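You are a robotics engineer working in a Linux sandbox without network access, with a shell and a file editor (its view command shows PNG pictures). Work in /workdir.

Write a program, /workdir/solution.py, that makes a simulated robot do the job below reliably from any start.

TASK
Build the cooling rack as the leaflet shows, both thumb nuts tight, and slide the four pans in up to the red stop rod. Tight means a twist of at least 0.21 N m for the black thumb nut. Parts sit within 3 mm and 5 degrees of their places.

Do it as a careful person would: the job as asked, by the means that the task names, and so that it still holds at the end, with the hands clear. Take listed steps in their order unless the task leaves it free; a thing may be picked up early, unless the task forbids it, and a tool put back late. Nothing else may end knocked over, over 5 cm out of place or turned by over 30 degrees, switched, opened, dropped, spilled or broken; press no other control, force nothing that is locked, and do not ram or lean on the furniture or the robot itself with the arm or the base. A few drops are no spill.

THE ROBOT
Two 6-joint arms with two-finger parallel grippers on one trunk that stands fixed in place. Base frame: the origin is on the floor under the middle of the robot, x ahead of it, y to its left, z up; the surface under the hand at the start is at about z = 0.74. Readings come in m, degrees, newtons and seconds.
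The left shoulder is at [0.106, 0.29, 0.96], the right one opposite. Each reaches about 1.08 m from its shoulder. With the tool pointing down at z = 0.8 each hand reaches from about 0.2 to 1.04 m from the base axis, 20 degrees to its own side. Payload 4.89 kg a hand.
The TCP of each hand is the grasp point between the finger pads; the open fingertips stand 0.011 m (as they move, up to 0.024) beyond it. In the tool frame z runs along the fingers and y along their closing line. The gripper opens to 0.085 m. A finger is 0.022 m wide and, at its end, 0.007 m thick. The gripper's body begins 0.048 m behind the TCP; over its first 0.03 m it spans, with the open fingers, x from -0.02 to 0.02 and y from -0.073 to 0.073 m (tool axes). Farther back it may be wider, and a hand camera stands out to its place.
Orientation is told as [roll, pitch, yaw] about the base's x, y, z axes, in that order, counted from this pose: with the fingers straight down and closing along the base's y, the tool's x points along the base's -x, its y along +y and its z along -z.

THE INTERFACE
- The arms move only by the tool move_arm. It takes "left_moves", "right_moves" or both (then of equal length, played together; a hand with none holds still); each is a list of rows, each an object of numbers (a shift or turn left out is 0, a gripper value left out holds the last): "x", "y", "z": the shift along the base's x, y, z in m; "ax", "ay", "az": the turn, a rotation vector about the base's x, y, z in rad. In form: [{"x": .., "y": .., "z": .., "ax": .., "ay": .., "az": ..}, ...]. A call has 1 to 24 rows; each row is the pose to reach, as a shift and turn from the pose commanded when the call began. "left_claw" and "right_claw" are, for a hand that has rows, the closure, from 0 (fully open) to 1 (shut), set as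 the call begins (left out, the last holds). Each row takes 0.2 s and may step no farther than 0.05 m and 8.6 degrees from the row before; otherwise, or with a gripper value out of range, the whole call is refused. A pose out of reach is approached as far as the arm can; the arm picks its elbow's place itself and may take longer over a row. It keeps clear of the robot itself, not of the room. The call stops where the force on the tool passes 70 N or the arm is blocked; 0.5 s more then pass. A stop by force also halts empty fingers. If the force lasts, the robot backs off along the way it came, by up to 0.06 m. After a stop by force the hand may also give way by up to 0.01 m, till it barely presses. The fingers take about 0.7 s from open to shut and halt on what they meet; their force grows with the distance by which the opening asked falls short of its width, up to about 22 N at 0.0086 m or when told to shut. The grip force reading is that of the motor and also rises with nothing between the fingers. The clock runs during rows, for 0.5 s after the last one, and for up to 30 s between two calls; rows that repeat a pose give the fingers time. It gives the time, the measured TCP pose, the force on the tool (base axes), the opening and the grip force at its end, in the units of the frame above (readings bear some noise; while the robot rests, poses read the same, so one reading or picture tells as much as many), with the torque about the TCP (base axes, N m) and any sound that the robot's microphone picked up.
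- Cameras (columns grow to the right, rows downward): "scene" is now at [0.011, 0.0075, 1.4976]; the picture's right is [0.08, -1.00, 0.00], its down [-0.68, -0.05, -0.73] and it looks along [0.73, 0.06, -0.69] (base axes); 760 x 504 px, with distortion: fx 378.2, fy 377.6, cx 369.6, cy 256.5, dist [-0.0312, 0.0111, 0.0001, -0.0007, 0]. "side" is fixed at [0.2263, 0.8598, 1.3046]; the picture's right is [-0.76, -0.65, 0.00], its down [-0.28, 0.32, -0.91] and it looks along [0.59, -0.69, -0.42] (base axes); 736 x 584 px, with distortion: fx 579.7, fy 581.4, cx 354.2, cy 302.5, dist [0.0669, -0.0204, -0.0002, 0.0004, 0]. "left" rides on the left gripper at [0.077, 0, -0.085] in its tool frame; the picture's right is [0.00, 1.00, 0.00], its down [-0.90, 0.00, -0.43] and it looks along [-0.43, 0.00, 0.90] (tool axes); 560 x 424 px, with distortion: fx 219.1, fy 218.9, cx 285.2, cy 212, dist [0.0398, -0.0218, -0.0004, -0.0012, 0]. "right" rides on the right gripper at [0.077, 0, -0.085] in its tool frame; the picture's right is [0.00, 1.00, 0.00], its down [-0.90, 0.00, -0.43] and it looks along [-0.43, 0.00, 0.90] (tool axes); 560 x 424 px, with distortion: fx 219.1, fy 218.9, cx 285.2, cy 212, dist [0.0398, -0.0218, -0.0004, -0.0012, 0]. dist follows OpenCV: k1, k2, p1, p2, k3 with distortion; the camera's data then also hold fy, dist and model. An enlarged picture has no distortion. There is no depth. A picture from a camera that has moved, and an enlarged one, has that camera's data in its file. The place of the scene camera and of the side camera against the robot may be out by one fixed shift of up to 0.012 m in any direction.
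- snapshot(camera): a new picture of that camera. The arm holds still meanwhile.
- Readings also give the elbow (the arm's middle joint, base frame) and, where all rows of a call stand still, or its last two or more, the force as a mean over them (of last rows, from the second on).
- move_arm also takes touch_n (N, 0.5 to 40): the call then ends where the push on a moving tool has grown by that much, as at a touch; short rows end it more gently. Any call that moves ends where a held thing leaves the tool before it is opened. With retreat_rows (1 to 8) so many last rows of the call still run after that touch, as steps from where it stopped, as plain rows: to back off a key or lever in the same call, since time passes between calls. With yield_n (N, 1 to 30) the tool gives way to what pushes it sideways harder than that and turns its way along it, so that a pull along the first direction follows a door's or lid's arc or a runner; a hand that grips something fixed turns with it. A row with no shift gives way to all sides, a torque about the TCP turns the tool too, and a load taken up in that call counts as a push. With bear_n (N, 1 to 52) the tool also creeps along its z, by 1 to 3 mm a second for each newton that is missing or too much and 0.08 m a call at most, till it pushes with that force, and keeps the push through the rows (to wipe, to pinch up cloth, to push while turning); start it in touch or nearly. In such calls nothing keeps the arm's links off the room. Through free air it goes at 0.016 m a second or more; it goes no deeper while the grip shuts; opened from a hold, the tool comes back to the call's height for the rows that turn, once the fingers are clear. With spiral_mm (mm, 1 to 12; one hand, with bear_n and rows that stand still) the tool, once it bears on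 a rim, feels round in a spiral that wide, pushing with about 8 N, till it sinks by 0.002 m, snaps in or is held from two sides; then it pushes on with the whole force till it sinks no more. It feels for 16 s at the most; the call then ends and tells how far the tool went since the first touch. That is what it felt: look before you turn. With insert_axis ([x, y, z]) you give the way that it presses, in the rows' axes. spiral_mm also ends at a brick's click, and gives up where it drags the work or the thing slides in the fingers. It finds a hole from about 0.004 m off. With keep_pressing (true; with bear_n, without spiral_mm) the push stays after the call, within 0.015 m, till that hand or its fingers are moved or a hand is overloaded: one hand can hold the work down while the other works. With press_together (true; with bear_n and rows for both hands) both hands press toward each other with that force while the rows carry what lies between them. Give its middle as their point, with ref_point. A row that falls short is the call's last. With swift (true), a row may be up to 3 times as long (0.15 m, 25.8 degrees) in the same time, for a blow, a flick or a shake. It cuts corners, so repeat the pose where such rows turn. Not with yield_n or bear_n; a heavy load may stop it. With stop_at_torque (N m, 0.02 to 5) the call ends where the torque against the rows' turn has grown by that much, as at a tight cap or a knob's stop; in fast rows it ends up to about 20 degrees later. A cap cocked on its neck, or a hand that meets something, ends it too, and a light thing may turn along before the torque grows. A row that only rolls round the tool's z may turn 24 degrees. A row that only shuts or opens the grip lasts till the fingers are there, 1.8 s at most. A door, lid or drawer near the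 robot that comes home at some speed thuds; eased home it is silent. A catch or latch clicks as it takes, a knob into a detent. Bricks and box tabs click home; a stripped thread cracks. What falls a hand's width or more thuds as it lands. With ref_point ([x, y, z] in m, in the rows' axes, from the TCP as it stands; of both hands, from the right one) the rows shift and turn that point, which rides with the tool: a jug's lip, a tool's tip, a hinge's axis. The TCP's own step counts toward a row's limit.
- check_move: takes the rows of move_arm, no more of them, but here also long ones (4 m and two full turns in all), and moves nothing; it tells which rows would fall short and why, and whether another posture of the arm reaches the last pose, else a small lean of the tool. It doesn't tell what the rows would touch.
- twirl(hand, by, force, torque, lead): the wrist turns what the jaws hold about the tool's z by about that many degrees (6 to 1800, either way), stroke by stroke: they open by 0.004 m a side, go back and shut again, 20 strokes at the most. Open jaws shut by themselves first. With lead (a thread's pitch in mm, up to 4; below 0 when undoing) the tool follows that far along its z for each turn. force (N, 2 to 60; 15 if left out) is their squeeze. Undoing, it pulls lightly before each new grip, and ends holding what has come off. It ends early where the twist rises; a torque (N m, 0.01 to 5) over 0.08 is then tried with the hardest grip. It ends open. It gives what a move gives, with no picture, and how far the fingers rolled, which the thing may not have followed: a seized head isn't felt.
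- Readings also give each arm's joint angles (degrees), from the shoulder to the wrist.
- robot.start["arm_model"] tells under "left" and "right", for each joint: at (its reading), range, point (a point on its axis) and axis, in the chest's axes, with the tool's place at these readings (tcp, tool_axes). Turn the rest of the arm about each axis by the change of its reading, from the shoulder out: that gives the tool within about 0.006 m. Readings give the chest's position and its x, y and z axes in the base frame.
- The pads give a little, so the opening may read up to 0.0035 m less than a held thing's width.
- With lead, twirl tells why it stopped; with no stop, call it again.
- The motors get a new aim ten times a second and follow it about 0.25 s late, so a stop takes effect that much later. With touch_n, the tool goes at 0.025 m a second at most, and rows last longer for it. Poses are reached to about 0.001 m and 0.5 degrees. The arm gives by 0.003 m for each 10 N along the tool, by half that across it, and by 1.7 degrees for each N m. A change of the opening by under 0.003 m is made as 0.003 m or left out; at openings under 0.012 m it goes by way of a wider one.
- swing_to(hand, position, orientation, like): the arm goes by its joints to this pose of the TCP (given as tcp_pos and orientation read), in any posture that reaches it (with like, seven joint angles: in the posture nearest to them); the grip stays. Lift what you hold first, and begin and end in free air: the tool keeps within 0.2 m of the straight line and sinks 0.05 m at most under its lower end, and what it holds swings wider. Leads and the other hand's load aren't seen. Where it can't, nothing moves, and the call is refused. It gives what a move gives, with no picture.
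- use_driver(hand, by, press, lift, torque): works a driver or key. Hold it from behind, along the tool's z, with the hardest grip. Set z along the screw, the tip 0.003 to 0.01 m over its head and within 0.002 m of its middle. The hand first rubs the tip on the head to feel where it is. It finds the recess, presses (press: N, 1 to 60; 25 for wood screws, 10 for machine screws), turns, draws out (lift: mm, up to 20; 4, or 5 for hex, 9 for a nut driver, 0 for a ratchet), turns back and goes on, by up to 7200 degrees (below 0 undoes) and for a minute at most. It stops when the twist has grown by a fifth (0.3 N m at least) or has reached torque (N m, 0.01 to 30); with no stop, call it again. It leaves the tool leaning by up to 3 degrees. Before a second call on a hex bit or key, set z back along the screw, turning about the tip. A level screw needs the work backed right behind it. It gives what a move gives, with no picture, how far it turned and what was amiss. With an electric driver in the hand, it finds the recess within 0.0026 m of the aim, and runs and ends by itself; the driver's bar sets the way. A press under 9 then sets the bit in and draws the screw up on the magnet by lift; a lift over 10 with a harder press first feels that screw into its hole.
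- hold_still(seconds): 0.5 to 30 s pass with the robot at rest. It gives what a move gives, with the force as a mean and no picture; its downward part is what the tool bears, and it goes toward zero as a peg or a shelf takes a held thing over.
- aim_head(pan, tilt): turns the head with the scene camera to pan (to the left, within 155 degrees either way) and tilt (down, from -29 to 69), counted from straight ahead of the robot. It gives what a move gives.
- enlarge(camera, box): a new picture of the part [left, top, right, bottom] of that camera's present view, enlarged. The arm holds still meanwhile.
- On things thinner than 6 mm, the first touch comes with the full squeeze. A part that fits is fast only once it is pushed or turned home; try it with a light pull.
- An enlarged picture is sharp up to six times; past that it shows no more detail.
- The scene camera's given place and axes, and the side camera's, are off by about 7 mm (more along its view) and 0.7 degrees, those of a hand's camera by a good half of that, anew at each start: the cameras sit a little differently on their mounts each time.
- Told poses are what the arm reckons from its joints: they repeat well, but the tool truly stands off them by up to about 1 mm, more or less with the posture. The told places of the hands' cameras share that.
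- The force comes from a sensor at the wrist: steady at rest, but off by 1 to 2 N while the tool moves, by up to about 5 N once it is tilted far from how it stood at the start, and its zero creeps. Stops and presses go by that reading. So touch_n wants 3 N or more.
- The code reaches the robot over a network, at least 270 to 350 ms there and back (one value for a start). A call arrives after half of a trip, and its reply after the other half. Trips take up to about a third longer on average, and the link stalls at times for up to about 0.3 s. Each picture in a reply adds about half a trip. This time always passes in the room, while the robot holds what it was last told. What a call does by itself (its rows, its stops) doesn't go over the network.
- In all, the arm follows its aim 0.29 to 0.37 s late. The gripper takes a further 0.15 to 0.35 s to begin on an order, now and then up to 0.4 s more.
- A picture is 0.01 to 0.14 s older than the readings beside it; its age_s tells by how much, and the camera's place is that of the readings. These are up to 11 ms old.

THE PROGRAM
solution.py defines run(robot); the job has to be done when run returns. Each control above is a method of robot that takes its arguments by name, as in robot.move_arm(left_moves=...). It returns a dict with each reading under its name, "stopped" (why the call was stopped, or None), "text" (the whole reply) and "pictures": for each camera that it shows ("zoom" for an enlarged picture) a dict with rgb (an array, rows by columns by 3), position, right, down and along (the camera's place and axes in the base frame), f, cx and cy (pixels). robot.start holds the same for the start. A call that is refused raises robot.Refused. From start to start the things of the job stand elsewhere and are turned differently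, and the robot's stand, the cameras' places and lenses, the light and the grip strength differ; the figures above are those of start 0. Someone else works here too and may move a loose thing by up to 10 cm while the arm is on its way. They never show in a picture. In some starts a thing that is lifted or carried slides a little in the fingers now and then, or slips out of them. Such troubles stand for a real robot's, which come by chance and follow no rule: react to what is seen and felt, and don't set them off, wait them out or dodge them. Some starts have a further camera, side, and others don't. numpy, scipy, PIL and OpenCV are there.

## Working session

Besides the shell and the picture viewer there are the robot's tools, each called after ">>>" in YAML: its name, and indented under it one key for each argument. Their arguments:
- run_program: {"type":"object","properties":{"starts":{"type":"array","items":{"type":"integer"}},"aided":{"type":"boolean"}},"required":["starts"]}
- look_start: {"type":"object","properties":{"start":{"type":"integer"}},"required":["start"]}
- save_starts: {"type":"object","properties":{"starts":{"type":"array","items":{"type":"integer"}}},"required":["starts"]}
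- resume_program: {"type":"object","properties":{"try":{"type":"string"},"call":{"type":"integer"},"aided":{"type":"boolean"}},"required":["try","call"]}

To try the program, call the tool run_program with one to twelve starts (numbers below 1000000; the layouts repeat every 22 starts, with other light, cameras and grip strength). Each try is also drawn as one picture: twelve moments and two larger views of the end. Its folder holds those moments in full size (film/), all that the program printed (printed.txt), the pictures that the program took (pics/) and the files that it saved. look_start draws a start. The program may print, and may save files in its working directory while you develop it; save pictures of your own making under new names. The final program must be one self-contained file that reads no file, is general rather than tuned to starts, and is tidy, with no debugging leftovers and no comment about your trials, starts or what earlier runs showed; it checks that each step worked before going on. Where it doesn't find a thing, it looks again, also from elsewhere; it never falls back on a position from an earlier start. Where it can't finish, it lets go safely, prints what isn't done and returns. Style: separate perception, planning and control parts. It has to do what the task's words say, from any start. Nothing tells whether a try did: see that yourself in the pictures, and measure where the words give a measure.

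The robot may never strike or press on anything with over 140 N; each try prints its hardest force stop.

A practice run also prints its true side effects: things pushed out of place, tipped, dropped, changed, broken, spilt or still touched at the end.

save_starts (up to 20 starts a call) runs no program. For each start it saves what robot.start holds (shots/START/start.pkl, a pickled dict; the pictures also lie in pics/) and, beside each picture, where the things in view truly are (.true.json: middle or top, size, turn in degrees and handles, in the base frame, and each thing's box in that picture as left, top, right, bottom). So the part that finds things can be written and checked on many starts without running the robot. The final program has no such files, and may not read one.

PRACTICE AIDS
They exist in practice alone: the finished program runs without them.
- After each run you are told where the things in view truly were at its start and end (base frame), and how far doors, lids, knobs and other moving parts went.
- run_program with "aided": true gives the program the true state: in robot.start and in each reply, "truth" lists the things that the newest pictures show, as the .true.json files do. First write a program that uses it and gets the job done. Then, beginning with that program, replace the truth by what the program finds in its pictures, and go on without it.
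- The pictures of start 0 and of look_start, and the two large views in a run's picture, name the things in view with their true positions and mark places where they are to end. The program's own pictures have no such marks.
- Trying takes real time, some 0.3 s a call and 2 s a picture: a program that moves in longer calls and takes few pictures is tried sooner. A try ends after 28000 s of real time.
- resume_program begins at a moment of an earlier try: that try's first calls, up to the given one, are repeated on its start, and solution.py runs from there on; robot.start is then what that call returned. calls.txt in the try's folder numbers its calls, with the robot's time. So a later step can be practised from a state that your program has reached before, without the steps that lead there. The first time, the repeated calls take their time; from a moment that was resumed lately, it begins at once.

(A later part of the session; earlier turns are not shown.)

```bash
cd /workdir && cat src/05*.py src/06*.py
```

```text
# ======================================================================================
# Planning: grasps, the legs by which a part gets to its seat, and clear routes
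# ======================================================================================

# The tool's pose in the part's axes, the part's width there, and the opening to come with.
Grasp = namedtuple("Grasp", "pose width opening cost")
# A pose at which a part is taken or left. Free travel begins or ends at that pose shifted by `entry`.
Station = namedtuple("Station", "kind pose entry cost")
# One hand at a station, with the grasp of that index; `twin` is the part's symmetry that it makes use of.
Stance = namedtuple("Stance", "cost hand index grasp twin station")
# One carry, with the stance of the hand that takes over if it ends in the air.
Leg = namedtuple("Leg", "pick put taker")
# A part in a hand; `grip` is the part's pose in the tool's axes.
Hold = namedtuple("Hold", "hand part grip grasp")
# A way to turn a nut: by one hand, from the first heading down to the last.
Stroke = namedtuple("Stroke", "hand grasp first last")

STAND_OFF = 0.06
FINGER_HALF = 0.011
PAN_WALL_LEAN, PAN_FLOAT = 22.6, 0.007


def pinch(tip, heading, lean, roll, width, play, cost=0.0, axes=np.eye(4)):
    """The grasp whose fingertips end at `tip`."""
    return Grasp(axes @ tool_pose(tip, heading, lean, roll) @ shift(z=-tip_reach(width)), width, width + play, cost)


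def corner_drop(lean):
    """How far the corner of a leaning finger reaches below the middle of its tip."""
    return FINGER_HALF * abs(math.sin(math.radians(lean)))


def frame_grasps():
    """By the top rail near either end; a lying frame also across two ledges, from either face."""
    grasps = [Grasp(tool_pose((x, 0, 0.177), heading, lean), 0.012, 0.03, abs(lean - 30) / 30)
              for x, heading in ((-0.035, 0), (0.035, 180)) for lean in (15, 30, 45)]
    for lean, heading in itertools.product((0, 25), (0, 180)):
        grasps += [pinch((0, 0, depth + corner_drop(lean)), heading, lean, 0, width, 0.014, 3, shift(z=z) @ turn(X, angle))
                   for angle, z, depth, width in ((90, 0.0858, 0.007, 0.0405), (-90, 0.0918, -0.02, 0.0525))]
    return grasps


def rod_grasps():
    """Deep in the fingers near the top; a lying rod with the fingertips."""
    grasps = [Grasp(tool_pose((0, 0, 0.155), 0, lean), 0.012, 0.03, abs(lean - 45) / 30) for lean in (35, 45, 55)]
    return grasps + [pinch((0.005 - corner_drop(90 - lean), 0, z), 0, lean, roll, 0.012, 0.02, 3)
                     for z, lean in ((0.15, 60), (0.06, 90), (0.06, 115)) for roll in (0, 180)]


def bar_grasps():
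    """By the handle; a bar on its side or back by whatever faces up."""
    grasps = [pinch((0, y, BAR_PLATE + 0.0025 + corner_drop(lean)), 90, lean, 0, 0.016, 0.02, abs(lean - 25) / 40 - 30 * y)
              for y, lean in ((0, 15), (0, 30), (0, 42), (-0.025, 30))]
    for lean, heading in itertools.product((0, 25), (90, -90)):
        grasps += [pinch((0, y, depth + corner_drop(lean)), heading, lean, 0, 0.028, 0.016, 3, shift(z=0.014) @ turn(Y, angle))
                   for angle, y, depth in ((90, -0.03, -0.011), (90, 0.03, -0.011), (180, -0.03, -0.004))]
    return grasps


def nut_grasps():
    return [pinch((0, 0, 0.0026 + corner_drop(lean)), 0, lean, 0, 2 * NUT_RADIUS, 0.012, (lean / 25) ** 2)
            for lean in (0, 15, 22, 30)]


def pan_grasps():
    """By the middle of a long or a short wall, with the fingers sloping as the wall does."""
    return [pinch((-wall, 0, 0.007), 0, PAN_WALL_LEAN, roll, 0.004, 0.012, cost, turn(Z, yaw))
            for wall, yaw, cost in ((0.0578, 0, 0), (0.0849, 90, 1)) for roll in (90, -90)]


GRASPS = {"frame": frame_grasps(), "rod": rod_grasps(), "bar": bar_grasps(), "nut": nut_grasps(), "pan": pan_grasps()}
TWINS = {kind: np.array([turn(Z, 360 * k / count) for k in range(count)])
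         for kind, count in (("frame", 1), ("rod", 24), ("bar", 2), ("nut", 24), ("pan", 2))}
ENTRIES = {"frame": 0.03 * Z, "rod": 0.03 * Z, "bar": 0.035 * Z, "nut": 0.026 * Z, "pan": PAN_FLOAT * Z - 0.15 * X}
LIFT = 0.035 * Z


def stance_tool(stance, part_pose=None):
    return (stance.station.pose if part_pose is None else part_pose) @ stance.twin @ stance.grasp.pose


def backed(tool, distance=STAND_OFF):
    return tool @ shift(z=-distance)


def look_pose(target, distance, heading, lean, roll):
    """A tool pose from which the hand's camera sees the target beside the fingers."""
    return tool_pose(target, heading, lean, roll) @ shift(*(distance * (0.12 * X - Z) - CAMERA_PLACE))


def swing_and_twist(pose):
    """Splits a pose's rotation into a swing (a level rotation vector) after a twist about z."""
    axis = np.cross(Z, pose[:3, 2])
    swing = unit(axis) * math.atan2(norm(axis), pose[2, 2])
    return swing, yaw_of(nudged(pose, np.concatenate([np.zeros(3), -swing])))


def sweep(start, goal, vias, long_way):
    """Closely spaced poses along the vias; the turning is done between the first via and the last."""
    corners = np.array([place(start), *vias, place(goal)])
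    (swing, twist), (last_swing, last_twist) = swing_and_twist(start), swing_and_twist(goal)
    change = wrap(last_twist - twist)
    change -= math.copysign(360, change) * long_way
    lengths = np.linalg.norm(np.diff(corners, axis=0), axis=1) + 1e-6
    turning = lengths * ([0, *[1] * (len(vias) - 1), 0] if len(vias) > 1 else 1)
    turning /= turning.sum()
    angle = math.hypot(change, math.degrees(norm(last_swing - swing)))
    times = np.concatenate([[0], np.cumsum(np.maximum(lengths / 0.01, turning * angle / 3))])
    ticks = np.linspace(0, times[-1], math.ceil(times[-1]) + 1)
    shares = np.interp(ticks, times, np.concatenate([[0], np.cumsum(turning)]))[:, None]
    poses = np.tile(np.eye(4), (len(ticks), 1, 1))
    poses[:, :3, 3] = np.column_stack([np.interp(ticks, times, column) for column in corners.T])
    poses[:, :3, :3] = (Rotation.from_rotvec(swing + shares * (last_swing - swing))
                        * Rotation.from_rotvec(np.radians(twist + shares * change) * Z)).as_matrix()
    return poses


def detours(start, goal):
    """Lists of via points between two places: over or in front of what is in the way, then at random."""
    def length(vias):
        return np.linalg.norm(np.diff([start, *vias, goal], axis=0), axis=1).sum()

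    top, front = max(start[2], goal[2]), min(start[0], goal[0])
    regular = [[(x0, start[1], z), (x1, goal[1], z)]
               for z in (min(start[2], goal[2]), top, top + 0.03, top + 0.08, top + 0.15, top + 0.24)
               for x in (front, front - 0.08, front - 0.18)
               for x0, x1 in ((x, x), (start[0], x), (x, goal[0]), (start[0], goal[0]))]
    scatter = np.random.default_rng(0).normal((-0.05, 0, 0.05), 0.09, (120, 2, 3))
    return [[], *sorted(set(map(tuple, regular)), key=length), *sorted((start, goal) + scatter, key=length)]


class Planner:
    """Works out what the arms can reach without touching anything. `tools` holds the hands' present poses."""

    MARGIN = 0.015

    def __init__(self, world, arms, tools):
        self.world, self.arms, self.tools = world, arms, tools

    def room(self, centres, radii, left_out):
        """For each set of balls, its distance from the table and from the things on it."""
        world = self.world
        (front, right), (_, left) = world.table_outline.min(axis=0), world.table_outline.max(axis=0)
        to_table = np.maximum(centres[..., 2] - world.table_z, front - centres[..., 0])
        to_sides = np.minimum(centres[..., 1] - right, left - centres[..., 1]) + 0.35
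        to_things = np.min([shape.distance(pose, centres, radii + 2 * self.MARGIN)
                            for shape, pose in world.obstacles(*left_out)] + [to_sides], axis=0)
        return (to_table - radii).min(axis=1), (to_things - radii).min(axis=1)

    def body(self, hand, poses, opening):
        arm = self.arms[hand]
        return arm.balls(poses, arm.posture(poses).links, opening)

    def apart(self, body, other):
        """For each pose of a body, its distance from all poses of another."""
        distances = cdist(body[0].reshape(-1, 3), other[0].reshape(-1, 3)) - np.tile(other[1], len(other[0]))
        return (distances.min(axis=1).reshape(len(body[0]), -1) - body[1]).min(axis=1)

    def clearance(self, hand, poses, opening, hold=None):
        """For each tool pose, the distance of the arm, the hand and its load from everything else."""
        left_out = [hold.part] if hold else []
        bodies = [self.body(hand, poses, opening)]
        if hold:
            skin = apply(hold.grip, hold.part.shape.skin)
            bodies.append((apply_each(poses, skin), np.zeros(len(skin))))
        other = self.body(OTHER[hand], self.tools[OTHER[hand]][None], 0.03)
        return np.min([[*self.room(*body, left_out), self.apart(body, other)] for body in bodies], axis=(0, 1))

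    def reaches(self, hand, poses, ease=6):
        posture = self.arms[hand].posture(np.asarray(poses))
        return posture.ease.min() > min(ease, max(0.5, posture.ease[0] - 1)) and np.all(np.abs(np.diff(posture.spin)) < 90)

    def route(self, hand, start, goal, opening, hold=None):
        """Closely spaced tool poses from the start to the goal, or None. An upright load stays upright."""
        if not self.reaches(hand, [goal]):
            return None
        upright = hold and max(tilt_of(start @ hold.grip), tilt_of(goal @ hold.grip)) < 45
        guide = hold.grip if upright else TOOL_DOWN
        at_ends = self.clearance(hand, np.array([start, goal]), opening, hold) - 0.002
        for vias, long_way in itertools.product(detours(place(start @ guide), place(goal @ guide)), (False, True)):
            poses = sweep(start @ guide, goal @ guide, vias, long_way) @ inverse(guide)
            if self.reaches(hand, poses):
                growth = 0.001 * np.arange(len(poses))
                needed = np.minimum(np.minimum(at_ends[0] + growth, at_ends[1] + growth[::-1]), self.MARGIN)
                if all(np.all(self.clearance(hand, poses[::step], opening, hold) > needed[::step]) for step in (5, 1)):
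                    return poses
        return None

    def ratings(self, hand, tools, grasp, part, entries):
        """How awkward it is to come to each of the tool poses and to leave it again; infinite if it cannot be done."""
        trials = np.stack([tools, backed(tools, STAND_OFF / 3), backed(tools), tools], axis=1)
        trials[:, 3, :3, 3] += entries
        posture = self.arms[hand].posture(trials.reshape(-1, 4, 4))
        ease, spin = posture.ease.reshape(-1, 4), posture.spin.reshape(-1, 4)
        fine = np.flatnonzero((ease.min(axis=1) > 10) & (np.ptp(spin, axis=1) < 90))
        costs = np.full(len(tools), np.inf)
        if len(fine):
            body = self.body(hand, trials[fine].reshape(-1, 4, 4), grasp.opening)
            to_table, to_things = (room.reshape(-1, 4).min(axis=1) for room in self.room(*body, [part]))
            cost = (grasp.cost + (np.maximum(45 - ease[fine].min(axis=1), 0) / 15) ** 2 + np.abs(spin[fine, 0]) / 300
                    + (np.maximum(0.02 - to_things, 0) / 0.01) ** 2)
            costs[fine] = np.where(np.minimum(to_table, to_things) > 0.0005, cost, np.inf)
        return costs

    def stances(self, part, grasps, stations):
        """For each station, the ways of holding the part there."""
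        twins, found = TWINS[part.kind], [[] for _ in stations]
        poses = np.concatenate([station.pose @ twins for station in stations])
        entries = np.repeat([station.entry for station in stations], len(twins), axis=0)
        for hand, (index, grasp) in itertools.product(HANDS, enumerate(grasps)):
            costs = self.ratings(hand, poses @ grasp.pose, grasp, part, entries).reshape(len(stations), -1)
            for station, row, stances in zip(stations, costs, found):
                stances += [Stance(row[k], hand, index, grasp, twins[k], station)
                            for k in np.argsort(row)[:4] if np.isfinite(row[k])]
        return found

    def clear_poses(self, part, poses):
        skin = part.shape.skin
        _, to_things = self.room(apply_each(np.array(poses), skin), np.zeros(len(skin)), [part])
        return [pose for pose, room in zip(poses, to_things) if room > self.MARGIN]

    def table_stations(self, part, goal):
        """Free spots on the table at which to set the part down, nearest to its way first."""
        world, front = self.world, self.world.table_outline[:, 0].min()
        poses = [flat_pose(x, y, world.table_z, yaw) @ RESTS[part.kind][0][0]
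                 for x in np.arange(front + 0.085, front + 0.3, 0.03) for y in np.arange(-0.54, 0.55, 0.03)
                 for yaw in ((0,) if part.kind == "nut" else (0, 45, 90, 135))]
        poses = [pose for pose in self.clear_poses(part, poses)
                 if min(map(world.from_edge, apply(pose, box_corners(part.shape.bounds)))) > 0.005]
        stations = [Station("table", pose, LIFT, 6 + 3 * (gap(part.pose, pose)[0] + gap(pose, goal)[0])) for pose in poses]
        return sorted(stations, key=lambda station: station.cost)[:150]

    def air_stations(self, part, tilts):
        """Poses in front of the rack at which the part can go from one hand to the other."""
        world, stations = self.world, []
        centred = shift(*-part.shape.bounds.mean(axis=0))
        for (back, height), (axis, tilt) in itertools.product(((0.2, 0.16), (0.26, 0.24)), tilts):
            poses = [flat_pose(world.base.pose[0, 3] - back, 0, world.table_z + height, yaw) @ turn(axis, tilt) @ centred
                     for yaw in range(0, 360, 45)]
            stations += [Station("air", pose, 0 * Z, 8 + 5 * height + abs(tilt) / 90) for pose in self.clear_poses(part, poses)]
        return stations

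    def waypoints(self, part, goal):
        """Ever longer lists of stations at which to change the grasp."""
        yield []
        stations = self.air_stations(part, [(X, 0)]) if part.kind in HOLDER_SLOTS else self.table_stations(part, goal)
        yield stations
        yield stations + self.air_stations(part, list(itertools.product((X, Y), (45, -45, 90, -90, 135))))

    def can_pass(self, giver, taker):
        if giver.station.kind == "table":
            return True
        if giver.hand == taker.hand:
            return False
        bodies = [self.body(stance.hand, np.array([stance_tool(stance), backed(stance_tool(stance))]), stance.grasp.opening)
                  for stance in (giver, taker)]
        return self.apart(*[(centres, 1.3 * radii) for centres, radii in bodies]).min() > 0.008

    def onward(self, ends, groups):
        """For each hand and grasp: the least cost of getting the part home, where to bring it next, and who takes over."""
        best = {}

        def offer(cost, put, taker):
            if cost < best.get((put.hand, put.index), (np.inf,))[0]:
                best[put.hand, put.index] = cost, put, taker

        for end in ends:
            offer(end.cost, end, None)
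        for group in groups * 2:
            takers = sorted(((taker.cost + best[taker.hand, taker.index][0], taker) for taker in group
                             if (taker.hand, taker.index) in best), key=lambda entry: entry[0])[:12]
            for giver, (cost, taker) in itertools.product(group, takers):
                cost += giver.cost + giver.station.cost
                if cost < best.get((giver.hand, giver.index), (np.inf,))[0] and self.can_pass(giver, taker):
                    offer(cost, giver, taker)
        return best

    def can_carry(self, part, pick, put):
        tool, hand, grasp = stance_tool(pick), pick.hand, pick.grasp
        hold = Hold(hand, part, inverse(grasp.pose), grasp)
        return (self.route(hand, self.tools[hand], backed(tool), grasp.opening) is not None
                and self.route(hand, shift(*pick.station.entry) @ tool, shift(*put.station.entry) @ stance_tool(put),
                               grasp.width, hold) is not None)

    def next_leg(self, part, goal, way_out=LIFT, hold=None):
        """The cost of the whole way to the seat at `goal` and its first leg; None if there is no way."""
        grasps = GRASPS[part.kind] + ([hold.grasp._replace(pose=inverse(hold.grip))] if hold else [])
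        picks, ends = self.stances(part, grasps, [Station("start", part.pose, way_out, 0),
                                                  Station("seat", goal, ENTRIES[part.kind], 0)])
        for stations in self.waypoints(part, goal):
            best = self.onward(ends, self.stances(part, grasps, stations) if stations else [])
            if hold and (hold.hand, len(grasps) - 1) in best:
                cost, put, taker = best[hold.hand, len(grasps) - 1]
                return cost, Leg(None, put, taker)
            options = [(pick.cost + best[pick.hand, pick.index][0], Leg(pick, *best[pick.hand, pick.index][1:]))
                       for pick in picks if not hold and (pick.hand, pick.index) in best]
            for cost, leg in sorted(options, key=lambda option: option[0])[:6]:
                if self.can_carry(part, leg.pick, leg.put):
                    return cost, leg
        return None

    def stroke(self, nut, pose):
        """The handiest way to turn a nut that sits at the pose; None if there is none."""
        headings, options = np.arange(-360, 361, 5), []
        for hand, grasp in itertools.product(HANDS, GRASPS["nut"]):
            tools = np.array([pose @ turn(Z, heading) @ grasp.pose for heading in headings])
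            posture = self.arms[hand].posture(shift(z=0.02) @ tools)
            _, room = self.room(*self.body(hand, tools, grasp.opening), [nut])
            runs, count = ndimage.label((posture.ease > 16) & (room > 0.0005))
            for run in (headings[runs == label + 1] for label in range(count)):
                span = min(np.ptp(run), 300 if grasp.cost == 0 else 140)
                if span >= 40:
                    options.append((600 / span + grasp.cost, Stroke(hand, grasp, run.mean() + span / 2, run.mean() - span / 2)))
        return min(options, key=lambda option: option[0])[1] if options else None
# ======================================================================================
# Control, part 1: the robot's calls
# ======================================================================================

class Setback(Exception):
    """Something did not go as planned; the step may be tried again."""


# The longest step of one row, in metres and degrees.
TRAVEL, CARRY, NEAR, CREEP = (0.045, 8.0), (0.028, 6.0), (0.012, 4.0), (0.002, 1.0)
ROWS_PER_CALL = 24
SHARPEST_ZOOM = 6


def paced(poses, pace):
    """Rows along the poses, slowed at both ends and at bends."""
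    poses = [poses[0]] + [pose for a, b in zip(poses, poses[1:]) for pose in between(a, b, 0.011, 4)]
    steps = np.array([difference(a, b) for a, b in zip(poses, poses[1:])])
    lengths, angles = np.linalg.norm(steps[:, :3], axis=1), np.degrees(np.linalg.norm(steps[:, 3:], axis=1))
    bends = np.linalg.norm(np.diff(unit(steps[:, :3]), axis=0, prepend=0, append=0), axis=1)
    bends = ndimage.gaussian_filter1d(bends[1:] + bends[:-1], 2.5, mode="constant") / 2
    durations = np.max([lengths / pace[0], angles / pace[1], lengths * np.minimum(bends, 0.25) / 0.003], axis=0)
    times = np.concatenate([[0], np.cumsum(durations + 1e-6)])
    marks = np.interp(np.linspace(0, times[-1], math.ceil(times[-1]) + 1)[1:-1], times, np.arange(len(poses)))
    return [nudged(poses[int(mark)], steps[int(mark)] * (mark % 1)) for mark in marks] + [poses[-1]]


class Rig:
    """Moves the hands and takes the pictures. `tools` follows the poses that the hands were last told."""

    def __init__(self, robot):
        self.robot, self.readings = robot, robot.start
        self.mounts = {camera: np.eye(4) for camera in robot.start["pictures"]}
        self.lenses = {camera: View(camera, picture, self.mounts) for camera, picture in robot.start["pictures"].items()}
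        self.tools = {hand: self.measured(hand) for hand in HANDS}
        self.brackets = {hand: (inverse(self.tools[hand]) @ self.lenses[hand].told, 1) for hand in HANDS}

    def call(self, name, **arguments):
        try:
            return getattr(self.robot, name)(**arguments)
        except self.robot.Refused as refusal:
            raise Setback(f"{name} was refused: {refusal}") from refusal

    def measured(self, hand):
        rotation = Rotation.from_euler("xyz", self.readings[f"{hand}_orientation"], degrees=True).as_matrix()
        return make_pose(rotation, self.readings[f"{hand}_tcp_pos"]) @ TOOL_DOWN

    def width(self, hand):
        return self.readings[f"{hand}_width"]

    def twist(self, hand, pivot):
        """The torque on the tool about the upright line through the pivot."""
        arm = place(self.measured(hand)) - pivot
        return float(self.readings[f"{hand}_moment"][2] + np.cross(arm, self.readings[f"{hand}_force"])[2])

    def play(self, hand, rows, opening=None, **options):
        """Sends the poses as rows; tells whether the hand got to the last one without being stopped."""
        if opening is not None:
            options[f"{hand}_claw"] = float(np.clip(1 - opening / WIDEST_OPENING, 0, 1))
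        for batch in np.array_split(np.array(rows), math.ceil(len(rows) / ROWS_PER_CALL)):
            steps = [difference(self.tools[hand], pose).tolist() for pose in batch]
            options[f"{hand}_moves"] = [dict(zip(("x", "y", "z", "ax", "ay", "az"), step)) for step in steps]
            self.readings = self.call("move_arm", **options)
            measured, short = self.measured(hand), "out of reach" in self.readings["text"]
            trust = 1.0 if self.readings["stopped"] or short else 0.0 if options.get("swift") else 0.25
            self.tools[hand] = nudged(batch[-1], trust * difference(batch[-1], measured))
            if short and not close(batch[-1], measured, 0.002, 1):
                raise Setback(f"the {hand} arm fell short")
            if self.readings["stopped"]:
                return False
        return True

    def move(self, hand, poses, pace, opening=None, **options):
        return self.play(hand, paced([self.tools[hand], *poses], pace), opening, **options)

    def grip(self, hand, opening):
        """Sets the fingers and waits till they stand; gives the width between them."""
        for _ in range(4):
            before = self.width(hand)
            self.play(hand, [self.tools[hand]], opening)
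            squeezing = opening == 0 and self.readings[f"{hand}_finger_force"] > 10
            if squeezing or min(abs(self.width(hand) - opening), abs(self.width(hand) - before)) < 0.001:
                break
        return self.width(hand)

    def view(self, camera, picture):
        view = View(camera, picture, self.mounts)
        if camera in HANDS:
            bracket, count = self.brackets[camera]
            step = difference(bracket, inverse(self.measured(camera)) @ view.told)
            self.brackets[camera] = nudged(bracket, step / (count + 1)), count + 1
            self.tools[camera] = nudged(self.tools[camera], 0.6 * difference(self.tools[camera], self.tool_in(view)))
        view.screens = [(Balls(hand_balls(self.width(hand))), self.tools[hand]) for hand in HANDS]
        return view

    def tool_in(self, view):
        """The pose of the tool that carried the view's camera; this is steadier than the tool's own reading."""
        return view.told @ inverse(self.brackets[view.camera][0])

    def glance(self, camera):
        self.lenses[camera] = self.view(camera, self.call("snapshot", camera=camera)["pictures"][camera])
        return self.lenses[camera]

    def look(self, camera, points, margin=0.015):
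        """An enlarged view that takes in the points."""
        lens = copy.copy(self.lenses[camera])
        if camera in HANDS:
            lens.told = self.tools[camera] @ self.brackets[camera][0]
        around = np.reshape(points, (-1, 1, 3)) + margin * np.vstack([np.eye(3), -np.eye(3)])
        pixels = np.clip(lens.project(around.reshape(-1, 3)), 0, lens.size)
        half = lens.size * max(1 / SHARPEST_ZOOM, *(np.ptp(pixels, axis=0) / lens.size)) / 2
        middle = np.clip((pixels.min(axis=0) + pixels.max(axis=0)) / 2, half, lens.size - half)
        box = np.concatenate([middle - half, middle + half]).round().astype(int).tolist()
        return self.view(camera, self.call("enlarge", camera=camera, box=box)["pictures"]["zoom"])
```

```bash
cd /workdir && cat src/07*.py
```

```text
# ======================================================================================
# Control, part 2: handling one part
# ======================================================================================

PARKED = {hand: tool_pose((0.40, 0.76 * SIDE[hand], 1.0)) for hand in HANDS}
# How high above its seat a part first meets its holes or studs, and how high it comes to rest on them.
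ENGAGEMENT = {"frame": (PEG_LENGTH, 0.0), "rod": (PEG_LENGTH, 0.0), "bar": (STUD_TOP - FRAME_TOP, 0.0),
              "nut": (STUD_TOP - FRAME_TOP - BAR_PLATE, THREAD_LENGTH)}
SEATED = (0.0025, 3.0)


def extent(shape, *poses):
    return np.vstack([apply(pose, box_corners(shape.bounds)) for pose in poses])


class Handler:
    """Takes parts, carries them and seats them, looking and feeling at each stage."""

    def __init__(self, world, rig, planner):
        self.world, self.rig, self.planner = world, rig, planner
        self.hold = None

    # ---- moving ----

    def load(self, hand):
        return self.hold if self.hold and self.hold.hand == hand else None

    def move(self, hand, poses, pace, opening=None, **options):
        """Moves through the poses, minding the load; tells whether the hand arrived."""
        arrived = self.rig.move(hand, poses, pace, opening, **options)
        hold = self.load(hand)
        if hold and self.rig.width(hand) < 0.45 * hold.grasp.width:
            self.hold = hold.part.pose = None
            raise Setback(f"the {hold.part.kind} slipped out of the fingers")
        if hold:
            hold.part.pose = self.rig.tools[hand] @ hold.grip
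        return arrived

    def travel(self, hand, goal, opening=None):
        hold, start = self.load(hand), self.rig.tools[hand]
        route = self.planner.route(hand, start, goal, max(self.rig.width(hand), opening or 0), hold)
        if route is None:
            raise Setback(f"the {hand} hand has no clear way")
        if not self.move(hand, route[1:], CARRY if hold else TRAVEL, opening):
            raise Setback(f"the {hand} hand was stopped on its way")

    def can_travel(self, hand, goal):
        return self.planner.route(hand, self.rig.tools[hand], goal, self.rig.width(hand)) is not None and (
            self.planner.clearance(hand, goal[None], self.rig.width(hand))[0] > 2 * self.planner.MARGIN)

    def park(self, hand):
        if not close(self.rig.tools[hand], PARKED[hand], 0.02, 10):
            self.travel(hand, PARKED[hand])

    def let_go(self, hand, opening):
        if self.load(hand):
            self.hold = None
        self.rig.grip(hand, opening)
        self.move(hand, [backed(self.rig.tools[hand])], NEAR)

    # ---- looking ----

    def locate(self, hand, part, guess):
        """Where a part that is not in this hand stands, by the hand's camera; None if it is not near the guess."""
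        view = self.rig.look(hand, extent(part.shape, guess))
        about = shift(*apply(guess, part.shape.bounds.mean(axis=0)))
        fits = [fit_pose(view, part.shape, guess, freedom(guess, shifts, turns, about), self.world.obstacles(part))
                for shifts, turns in (((0.003, 0.003, 0.0007), (0.3, 0.3, 1.5)), ((0.005, 0.005, 0.004), (2, 2, 3)))]
        fit = fits[fits[1].share > fits[0].share + 0.08]
        return fit.pose if fit.share >= GOOD_SHARE else None

    def regard(self, *other_poses):
        """Measures how the part sits in the fingers; gives the view, which also shows the part's other poses."""
        hand, part, grip, _ = self.hold
        view = self.rig.look(hand, extent(part.shape, part.pose, *other_poses), 0.025)
        pads = self.rig.tool_in(view) @ shift(z=0.012)
        fits = []
        for slide in (0, -7, 7, -14, 14, -22, 22, -32, 32):
            guess = pads @ turn(Y, slide) @ shift(z=-0.012) @ grip
            spread = freedom(guess, (0.003, 0.0007, 0.003), (0.7, 3, 0.7), pads)
            fit = fit_pose(view, part.shape, guess, spread, self.world.obstacles(part))
            fits.append((fit.share - 0.04 * (slide != 0) - 0.002 * abs(slide), fit))
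        fit = max(fits, key=lambda entry: entry[0])[1]
        if fit.share < 0.5:
            raise Setback(f"the {part.kind} is not seen in the fingers as it should be")
        part.pose, self.hold = fit.pose, self.hold._replace(grip=inverse(self.rig.tool_in(view)) @ fit.pose)
        return view

    def rack_in(self, view):
        """The rack's pose as this very view shows it, so that the camera's own error cancels."""
        world, shape = self.world, Shape().include(self.world.base.shape, np.eye(4))
        frames = [part for part in world.riders(world.base) if part.kind == "frame"]
        for frame in frames:
            shape.include(frame.shape, frame.slot)
        spread = freedom(world.base.pose, (0.0008, 0.0008, 0.0004), (0.12, 0.12, 0.2))
        fit = fit_pose(view, shape, world.base.pose, spread, world.obstacles(world.base, *frames))
        return fit.pose if fit.share >= 0.5 and fit.count >= 30 else world.base.pose

    def misfit(self, hand, part, slot):
        """The step from a part's slot in the rack to where it is seen, from here or else from farther off."""
        guess = self.world.base.pose @ slot
        lookouts = [look_pose(apply(guess, part.shape.bounds.mean(axis=0)), 0.28, -SIDE[hand] * heading, lean, 0)
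                    for heading, lean in ((10, 50), (35, 55), (25, 35), (-15, 60))]
        for lookout in lookouts if part.kind == "pan" else [None, *lookouts]:
            if lookout is not None:
                if not self.can_travel(hand, lookout):
                    continue
                self.travel(hand, lookout)
            view = self.rig.look(hand, extent(part.shape, guess), 0.03)
            spread = freedom(guess, (0.002, 0.002, 0.002), (1, 1, 1))
            fit = fit_pose(view, part.shape, guess, spread, self.world.obstacles(part))
            if fit.share >= GOOD_SHARE:
                part.pose = fit.pose
                return difference(self.rack_in(view) @ slot, fit.pose)
        part.pose = None
        raise Setback(f"the {part.kind} is not seen in its place")

    # ---- taking and passing on ----

    def take(self, part, stance):
        """Closes a hand on a part that rests somewhere or is in the other hand; gives the new hold."""
        hand, grasp = stance.hand, stance.grasp
        for _ in range(3):
            expected = part.pose
            self.travel(hand, backed(stance_tool(stance, expected)), grasp.opening)
            seen = self.locate(hand, part, expected)
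            if seen is None:
                raise Setback(f"the {part.kind} is no longer where it was seen")
            part.pose = seen
            if close(seen, expected, 0.005, 4):
                break
        tool = stance_tool(stance, part.pose)
        if not self.move(hand, [backed(tool, 0.04), tool], NEAR, touch_n=6):
            self.move(hand, [backed(self.rig.tools[hand])], NEAR)
            raise Setback(f"the fingers met something on their way to the {part.kind}")
        if abs(self.rig.grip(hand, 0) - grasp.width) > min(0.005, 0.55 * grasp.width):
            self.let_go(hand, grasp.opening)
            raise Setback(f"the fingers did not close on the {part.kind}")
        return Hold(hand, part, inverse(grasp.pose), grasp)

    def pick_up(self, part, stance):
        self.hold = self.take(part, stance)
        part.carrier = None
        self.move(stance.hand, [shift(*stance.station.entry) @ self.rig.tools[stance.hand]], (0.006, 2))
        self.regard()

    def tool_for(self, part_pose, offset=(0, 0, 0)):
        return shift(*offset) @ part_pose @ inverse(self.hold.grip)

    def set_down(self, pose):
        hand, part, _, grasp = self.hold
        self.regard()
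        self.move(hand, [self.tool_for(pose, 0.015 * Z)], NEAR)
        self.move(hand, [self.tool_for(pose, 0.0005 * Z)], CREEP, touch_n=4)
        self.let_go(hand, grasp.opening)
        part.pose = pose

    def hand_over(self, taker):
        self.regard()
        giver, self.hold = self.hold, self.take(self.hold.part, taker)
        self.let_go(giver.hand, giver.grasp.opening)
        self.park(giver.hand)
        self.regard()

    def bring(self, part, seat):
        """Takes a part, by as many legs as it needs, to the entry of its seat; gives its slot in the rack."""
        for _ in range(6):
            goal = self.world.base.pose @ seat.pose
            way_out = ENTRIES[part.kind] if gap(part.pose, goal)[0] < 0.03 and not self.hold else LIFT
            plan = self.planner.next_leg(part, goal, way_out, self.hold)
            if plan is None:
                raise Setback(f"no way was found to bring the {part.kind} to its place")
            pick, put, taker = plan[1]
            self.park(OTHER[put.hand])
            if pick:
                self.pick_up(part, pick)
            self.travel(put.hand, self.tool_for(put.station.pose @ put.twin, put.station.entry))
            if put.station.kind == "seat":
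                return seat.pose @ put.twin
            if put.station.kind == "table":
                self.set_down(put.station.pose @ put.twin)
            else:
                self.hand_over(taker._replace(twin=inverse(put.twin) @ taker.twin))
        raise Setback(f"the {part.kind} got no nearer to its place")

    # ---- seating ----

    def line_up(self, slot):
        """Brings the held part square to the entry of its slot; gives the slot's pose as seen from there."""
        hand, entry = self.hold.hand, ENTRIES[self.hold.part.kind]
        for _ in range(4):
            goal = self.rack_in(self.regard(self.world.base.pose @ slot)) @ slot
            if close(self.rig.tools[hand], self.tool_for(goal, entry), 0.004, 2):
                break
            self.travel(hand, self.tool_for(goal, entry))
        return goal

    def lower_in(self, slot):
        """Lowers the held part into its holes or onto its studs, trying a little aside where it stands on their rims."""
        hand, part = self.hold.hand, self.hold.part
        meets, rests = ENGAGEMENT[part.kind]
        for aside in [0 * X, 0 * X, *(0.0008 * spokes(4)), *(0.0016 * spokes(6))]:
            goal = shift(*aside) @ self.line_up(slot)
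            bottom = self.tool_for(goal, (rests - 0.003) * Z)
            self.move(hand, [self.tool_for(goal, (meets + 0.004) * Z)], NEAR, touch_n=6)
            self.move(hand, [bottom], (0.0015, 1), touch_n=4)
            height = (self.rig.measured(hand) @ self.hold.grip)[2, 3] - goal[2, 3]
            if height < meets - 0.003:
                if part.kind != "nut":
                    self.move(hand, [shift(z=-0.003) @ bottom], CREEP, touch_n=8 if height < 0.002 else 25)
                return goal
            self.move(hand, [shift(z=0.012) @ self.rig.tools[hand]], NEAR)
        raise Setback(f"the {part.kind} does not go in")

    def slide_in(self, slot):
        """Runs the held pan in just above its ledges, sets it down on them and slides it up to the rod."""
        hand = self.hold.hand
        for _ in range(4):
            goal = self.line_up(slot)
            entry = self.tool_for(goal @ shift(*ENTRIES["pan"] @ slot[:3, :3]))
            way = [self.tool_for(goal @ shift(*np.array(offset) @ slot[:3, :3]))
                   for offset in ((-0.14, 0, PAN_FLOAT), (-0.03, 0, PAN_FLOAT), (-0.012, 0, 0.001), (0, 0, 0.0003))]
            if self.move(hand, way[:3], NEAR, touch_n=5):
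                self.move(hand, way[3:], CREEP, touch_n=5)
            if gap(self.rig.tools[hand], way[3])[0] < 0.014:
                return
            self.move(hand, [shift(z=entry[2, 3] - self.rig.tools[hand][2, 3]) @ self.rig.tools[hand], entry], NEAR)
        raise Setback("the pan does not go in")

    def nudge(self, hand, part, grasp, miss):
        """Takes a pan in the rack by its wall again and shifts it by what it is off."""
        tool = part.pose @ grasp.pose
        self.travel(hand, backed(tool), grasp.opening)
        if self.move(hand, [tool], NEAR, touch_n=6):
            self.rig.grip(hand, 0)
            goal = nudged(part.pose, -miss * (1, 1, 0, 0, 0, 1)) @ grasp.pose
            self.move(hand, [shift(-0.006, 0, 0.002) @ goal, goal], CREEP, touch_n=6)
        self.let_go(hand, grasp.opening)

    def install(self, part, seat):
        """Puts a part into the rack and sees that it sits right; a nut is left at the top of its thread."""
        slot = self.bring(part, seat)
        hand, _, _, grasp = self.hold
        if part.kind == "pan":
            self.slide_in(slot)
        else:
            self.lower_in(slot)
            slot = slot @ shift(z=ENGAGEMENT[part.kind][1])
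        self.let_go(hand, grasp.opening)
        miss = self.misfit(hand, part, slot)
        for _ in range(3 if part.kind == "pan" else 0):
            if np.all(np.abs(miss[:2]) < (0.0009, 0.0015)) or norm(miss[:3]) > 0.02:
                break
            self.nudge(hand, part, grasp, miss)
            miss = self.misfit(hand, part, slot)
        if not close(np.eye(4), nudged(np.eye(4), miss), *SEATED):
            raise Setback(f"the {part.kind} sits {1000 * norm(miss[:3]):.1f} mm off its place")
        part.carrier, part.slot = self.world.base, slot


class NutDriver:
    """Runs a thumb nut down its stud stroke by stroke, and tightens it by the torque felt at the wrist."""

    AIMED_TWIST, SURE_TWIST = 0.34, 0.27
    BRISK_TURNING = 1500

    def __init__(self, handler, nut, seat):
        self.handler, self.rig, self.nut, self.seat = handler, handler.rig, nut, seat
        self.turned = 0.0
        self.stroke, self.axis, self.heading = None, None, 0.0

    def height(self, turned):
        return max(0.0, THREAD_LENGTH - THREAD_PITCH * turned / 360)

    def tool(self, heading, turned):
        return self.axis @ flat_pose(0, 0, self.height(turned), heading) @ self.stroke.grasp.pose

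    def reach_for_nut(self):
        handler, world = self.handler, self.handler.world
        self.axis = world.base.pose @ self.seat.pose
        self.stroke = handler.planner.stroke(self.nut, self.axis)
        if self.stroke is None:
            raise Setback("no hand can turn the nut")
        hand, grasp, first, last = self.stroke
        handler.park(OTHER[hand])
        self.heading = (first + last) / 2
        handler.travel(hand, backed(self.tool(self.heading, self.turned), 0.03), grasp.opening)
        guess = self.axis @ shift(z=self.height(self.turned))
        view = self.rig.look(hand, extent(self.nut.shape, guess), 0.03)
        self.axis = shift(*place(handler.rack_in(view) @ self.seat.pose) - place(self.axis)) @ self.axis
        if not handler.move(hand, [self.tool(self.heading, self.turned)], NEAR, touch_n=6):
            handler.let_go(hand, grasp.opening)
            raise Setback("the fingers met something on their way to the nut")

    def regrip(self):
        """Opens, turns back to the start of the stroke and shuts; gives the torque that the empty hand reads."""
        hand, grasp, first, _ = self.stroke
        self.rig.grip(hand, grasp.opening)
        headings = np.linspace(self.heading, first, 2 + int((first - self.heading) / (16 if grasp.cost else 23)))
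        self.rig.play(hand, [self.tool(heading, self.turned) for heading in headings[1:]], swift=True)
        self.heading = first
        if abs(self.rig.grip(hand, 0) - grasp.width) > 0.005:
            raise Setback("the fingers did not close on the nut")

    def turn_on(self, last, step, **options):
        """Turns the nut clockwise to the last heading; tells whether it got there."""
        hand, grasp = self.stroke[:2]
        headings = np.linspace(self.heading, last, 1 + math.ceil((self.heading - last) / step))[1:]
        arrived = self.rig.play(hand, [self.tool(heading, self.turned + self.heading - heading) for heading in headings],
                                **options)
        reached = yaw_of(inverse(self.axis) @ self.rig.tools[hand] @ inverse(grasp.pose))
        turned = self.heading - last if arrived else (self.heading - reached + 20) % 360 - 20
        self.heading, self.turned = self.heading - turned, self.turned + turned
        return arrived

    def run_down(self):
        """Turns till the nut resists."""
        limit = self.turned + 1.6 * 360 * THREAD_LENGTH / THREAD_PITCH
        while self.turned < limit:
            self.regrip()
            brisk = self.stroke.grasp.cost == 0 and self.turned + self.heading - self.stroke.last <= self.BRISK_TURNING
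            if not self.turn_on(self.stroke.last, 20 if brisk else 8, swift=bool(brisk), stop_at_torque=0.13):
                return
        raise Setback("the nut turns without getting tight")

    def idle_twist(self):
        hand, grasp = self.stroke[:2]
        readings = []
        for _ in range(3):
            self.rig.grip(hand, grasp.opening)
            readings.append(self.rig.twist(hand, place(self.axis)))
        return float(np.mean(readings))

    def pull_tight(self):
        """Turns on in small steps till the torque is reached; gives the most that was felt."""
        idle, twists = self.idle_twist(), [0.0, 0.0]
        self.regrip()
        while self.heading - 3 > self.stroke.last and len(twists) < 26 and np.mean(twists[-2:]) < self.AIMED_TWIST:
            self.turn_on(self.heading - 3, 3)
            twists.append(self.rig.twist(self.stroke.hand, place(self.axis)) - idle)
            if len(twists) > 8 and np.mean(twists[-3:]) < 0.06:
                break
        return float(np.convolve(twists, [0.5, 0.5]).max())

    def tighten(self):
        self.reach_for_nut()
        hand, grasp = self.stroke[:2]
        twist = 0.0
        try:
            for _ in range(8):
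                self.run_down()
                twist = self.pull_tight()
                if twist >= self.SURE_TWIST:
                    break
        finally:
            self.handler.let_go(hand, grasp.opening)
        miss = self.handler.misfit(hand, self.nut, self.seat.pose)
        if twist < self.SURE_TWIST or norm(miss[:3]) > SEATED[0]:
            raise Setback(f"the nut took {twist:.2f} N m and sits {1000 * norm(miss[:3]):.1f} mm off its place")
        self.nut.slot = self.seat.pose
        return twist
```

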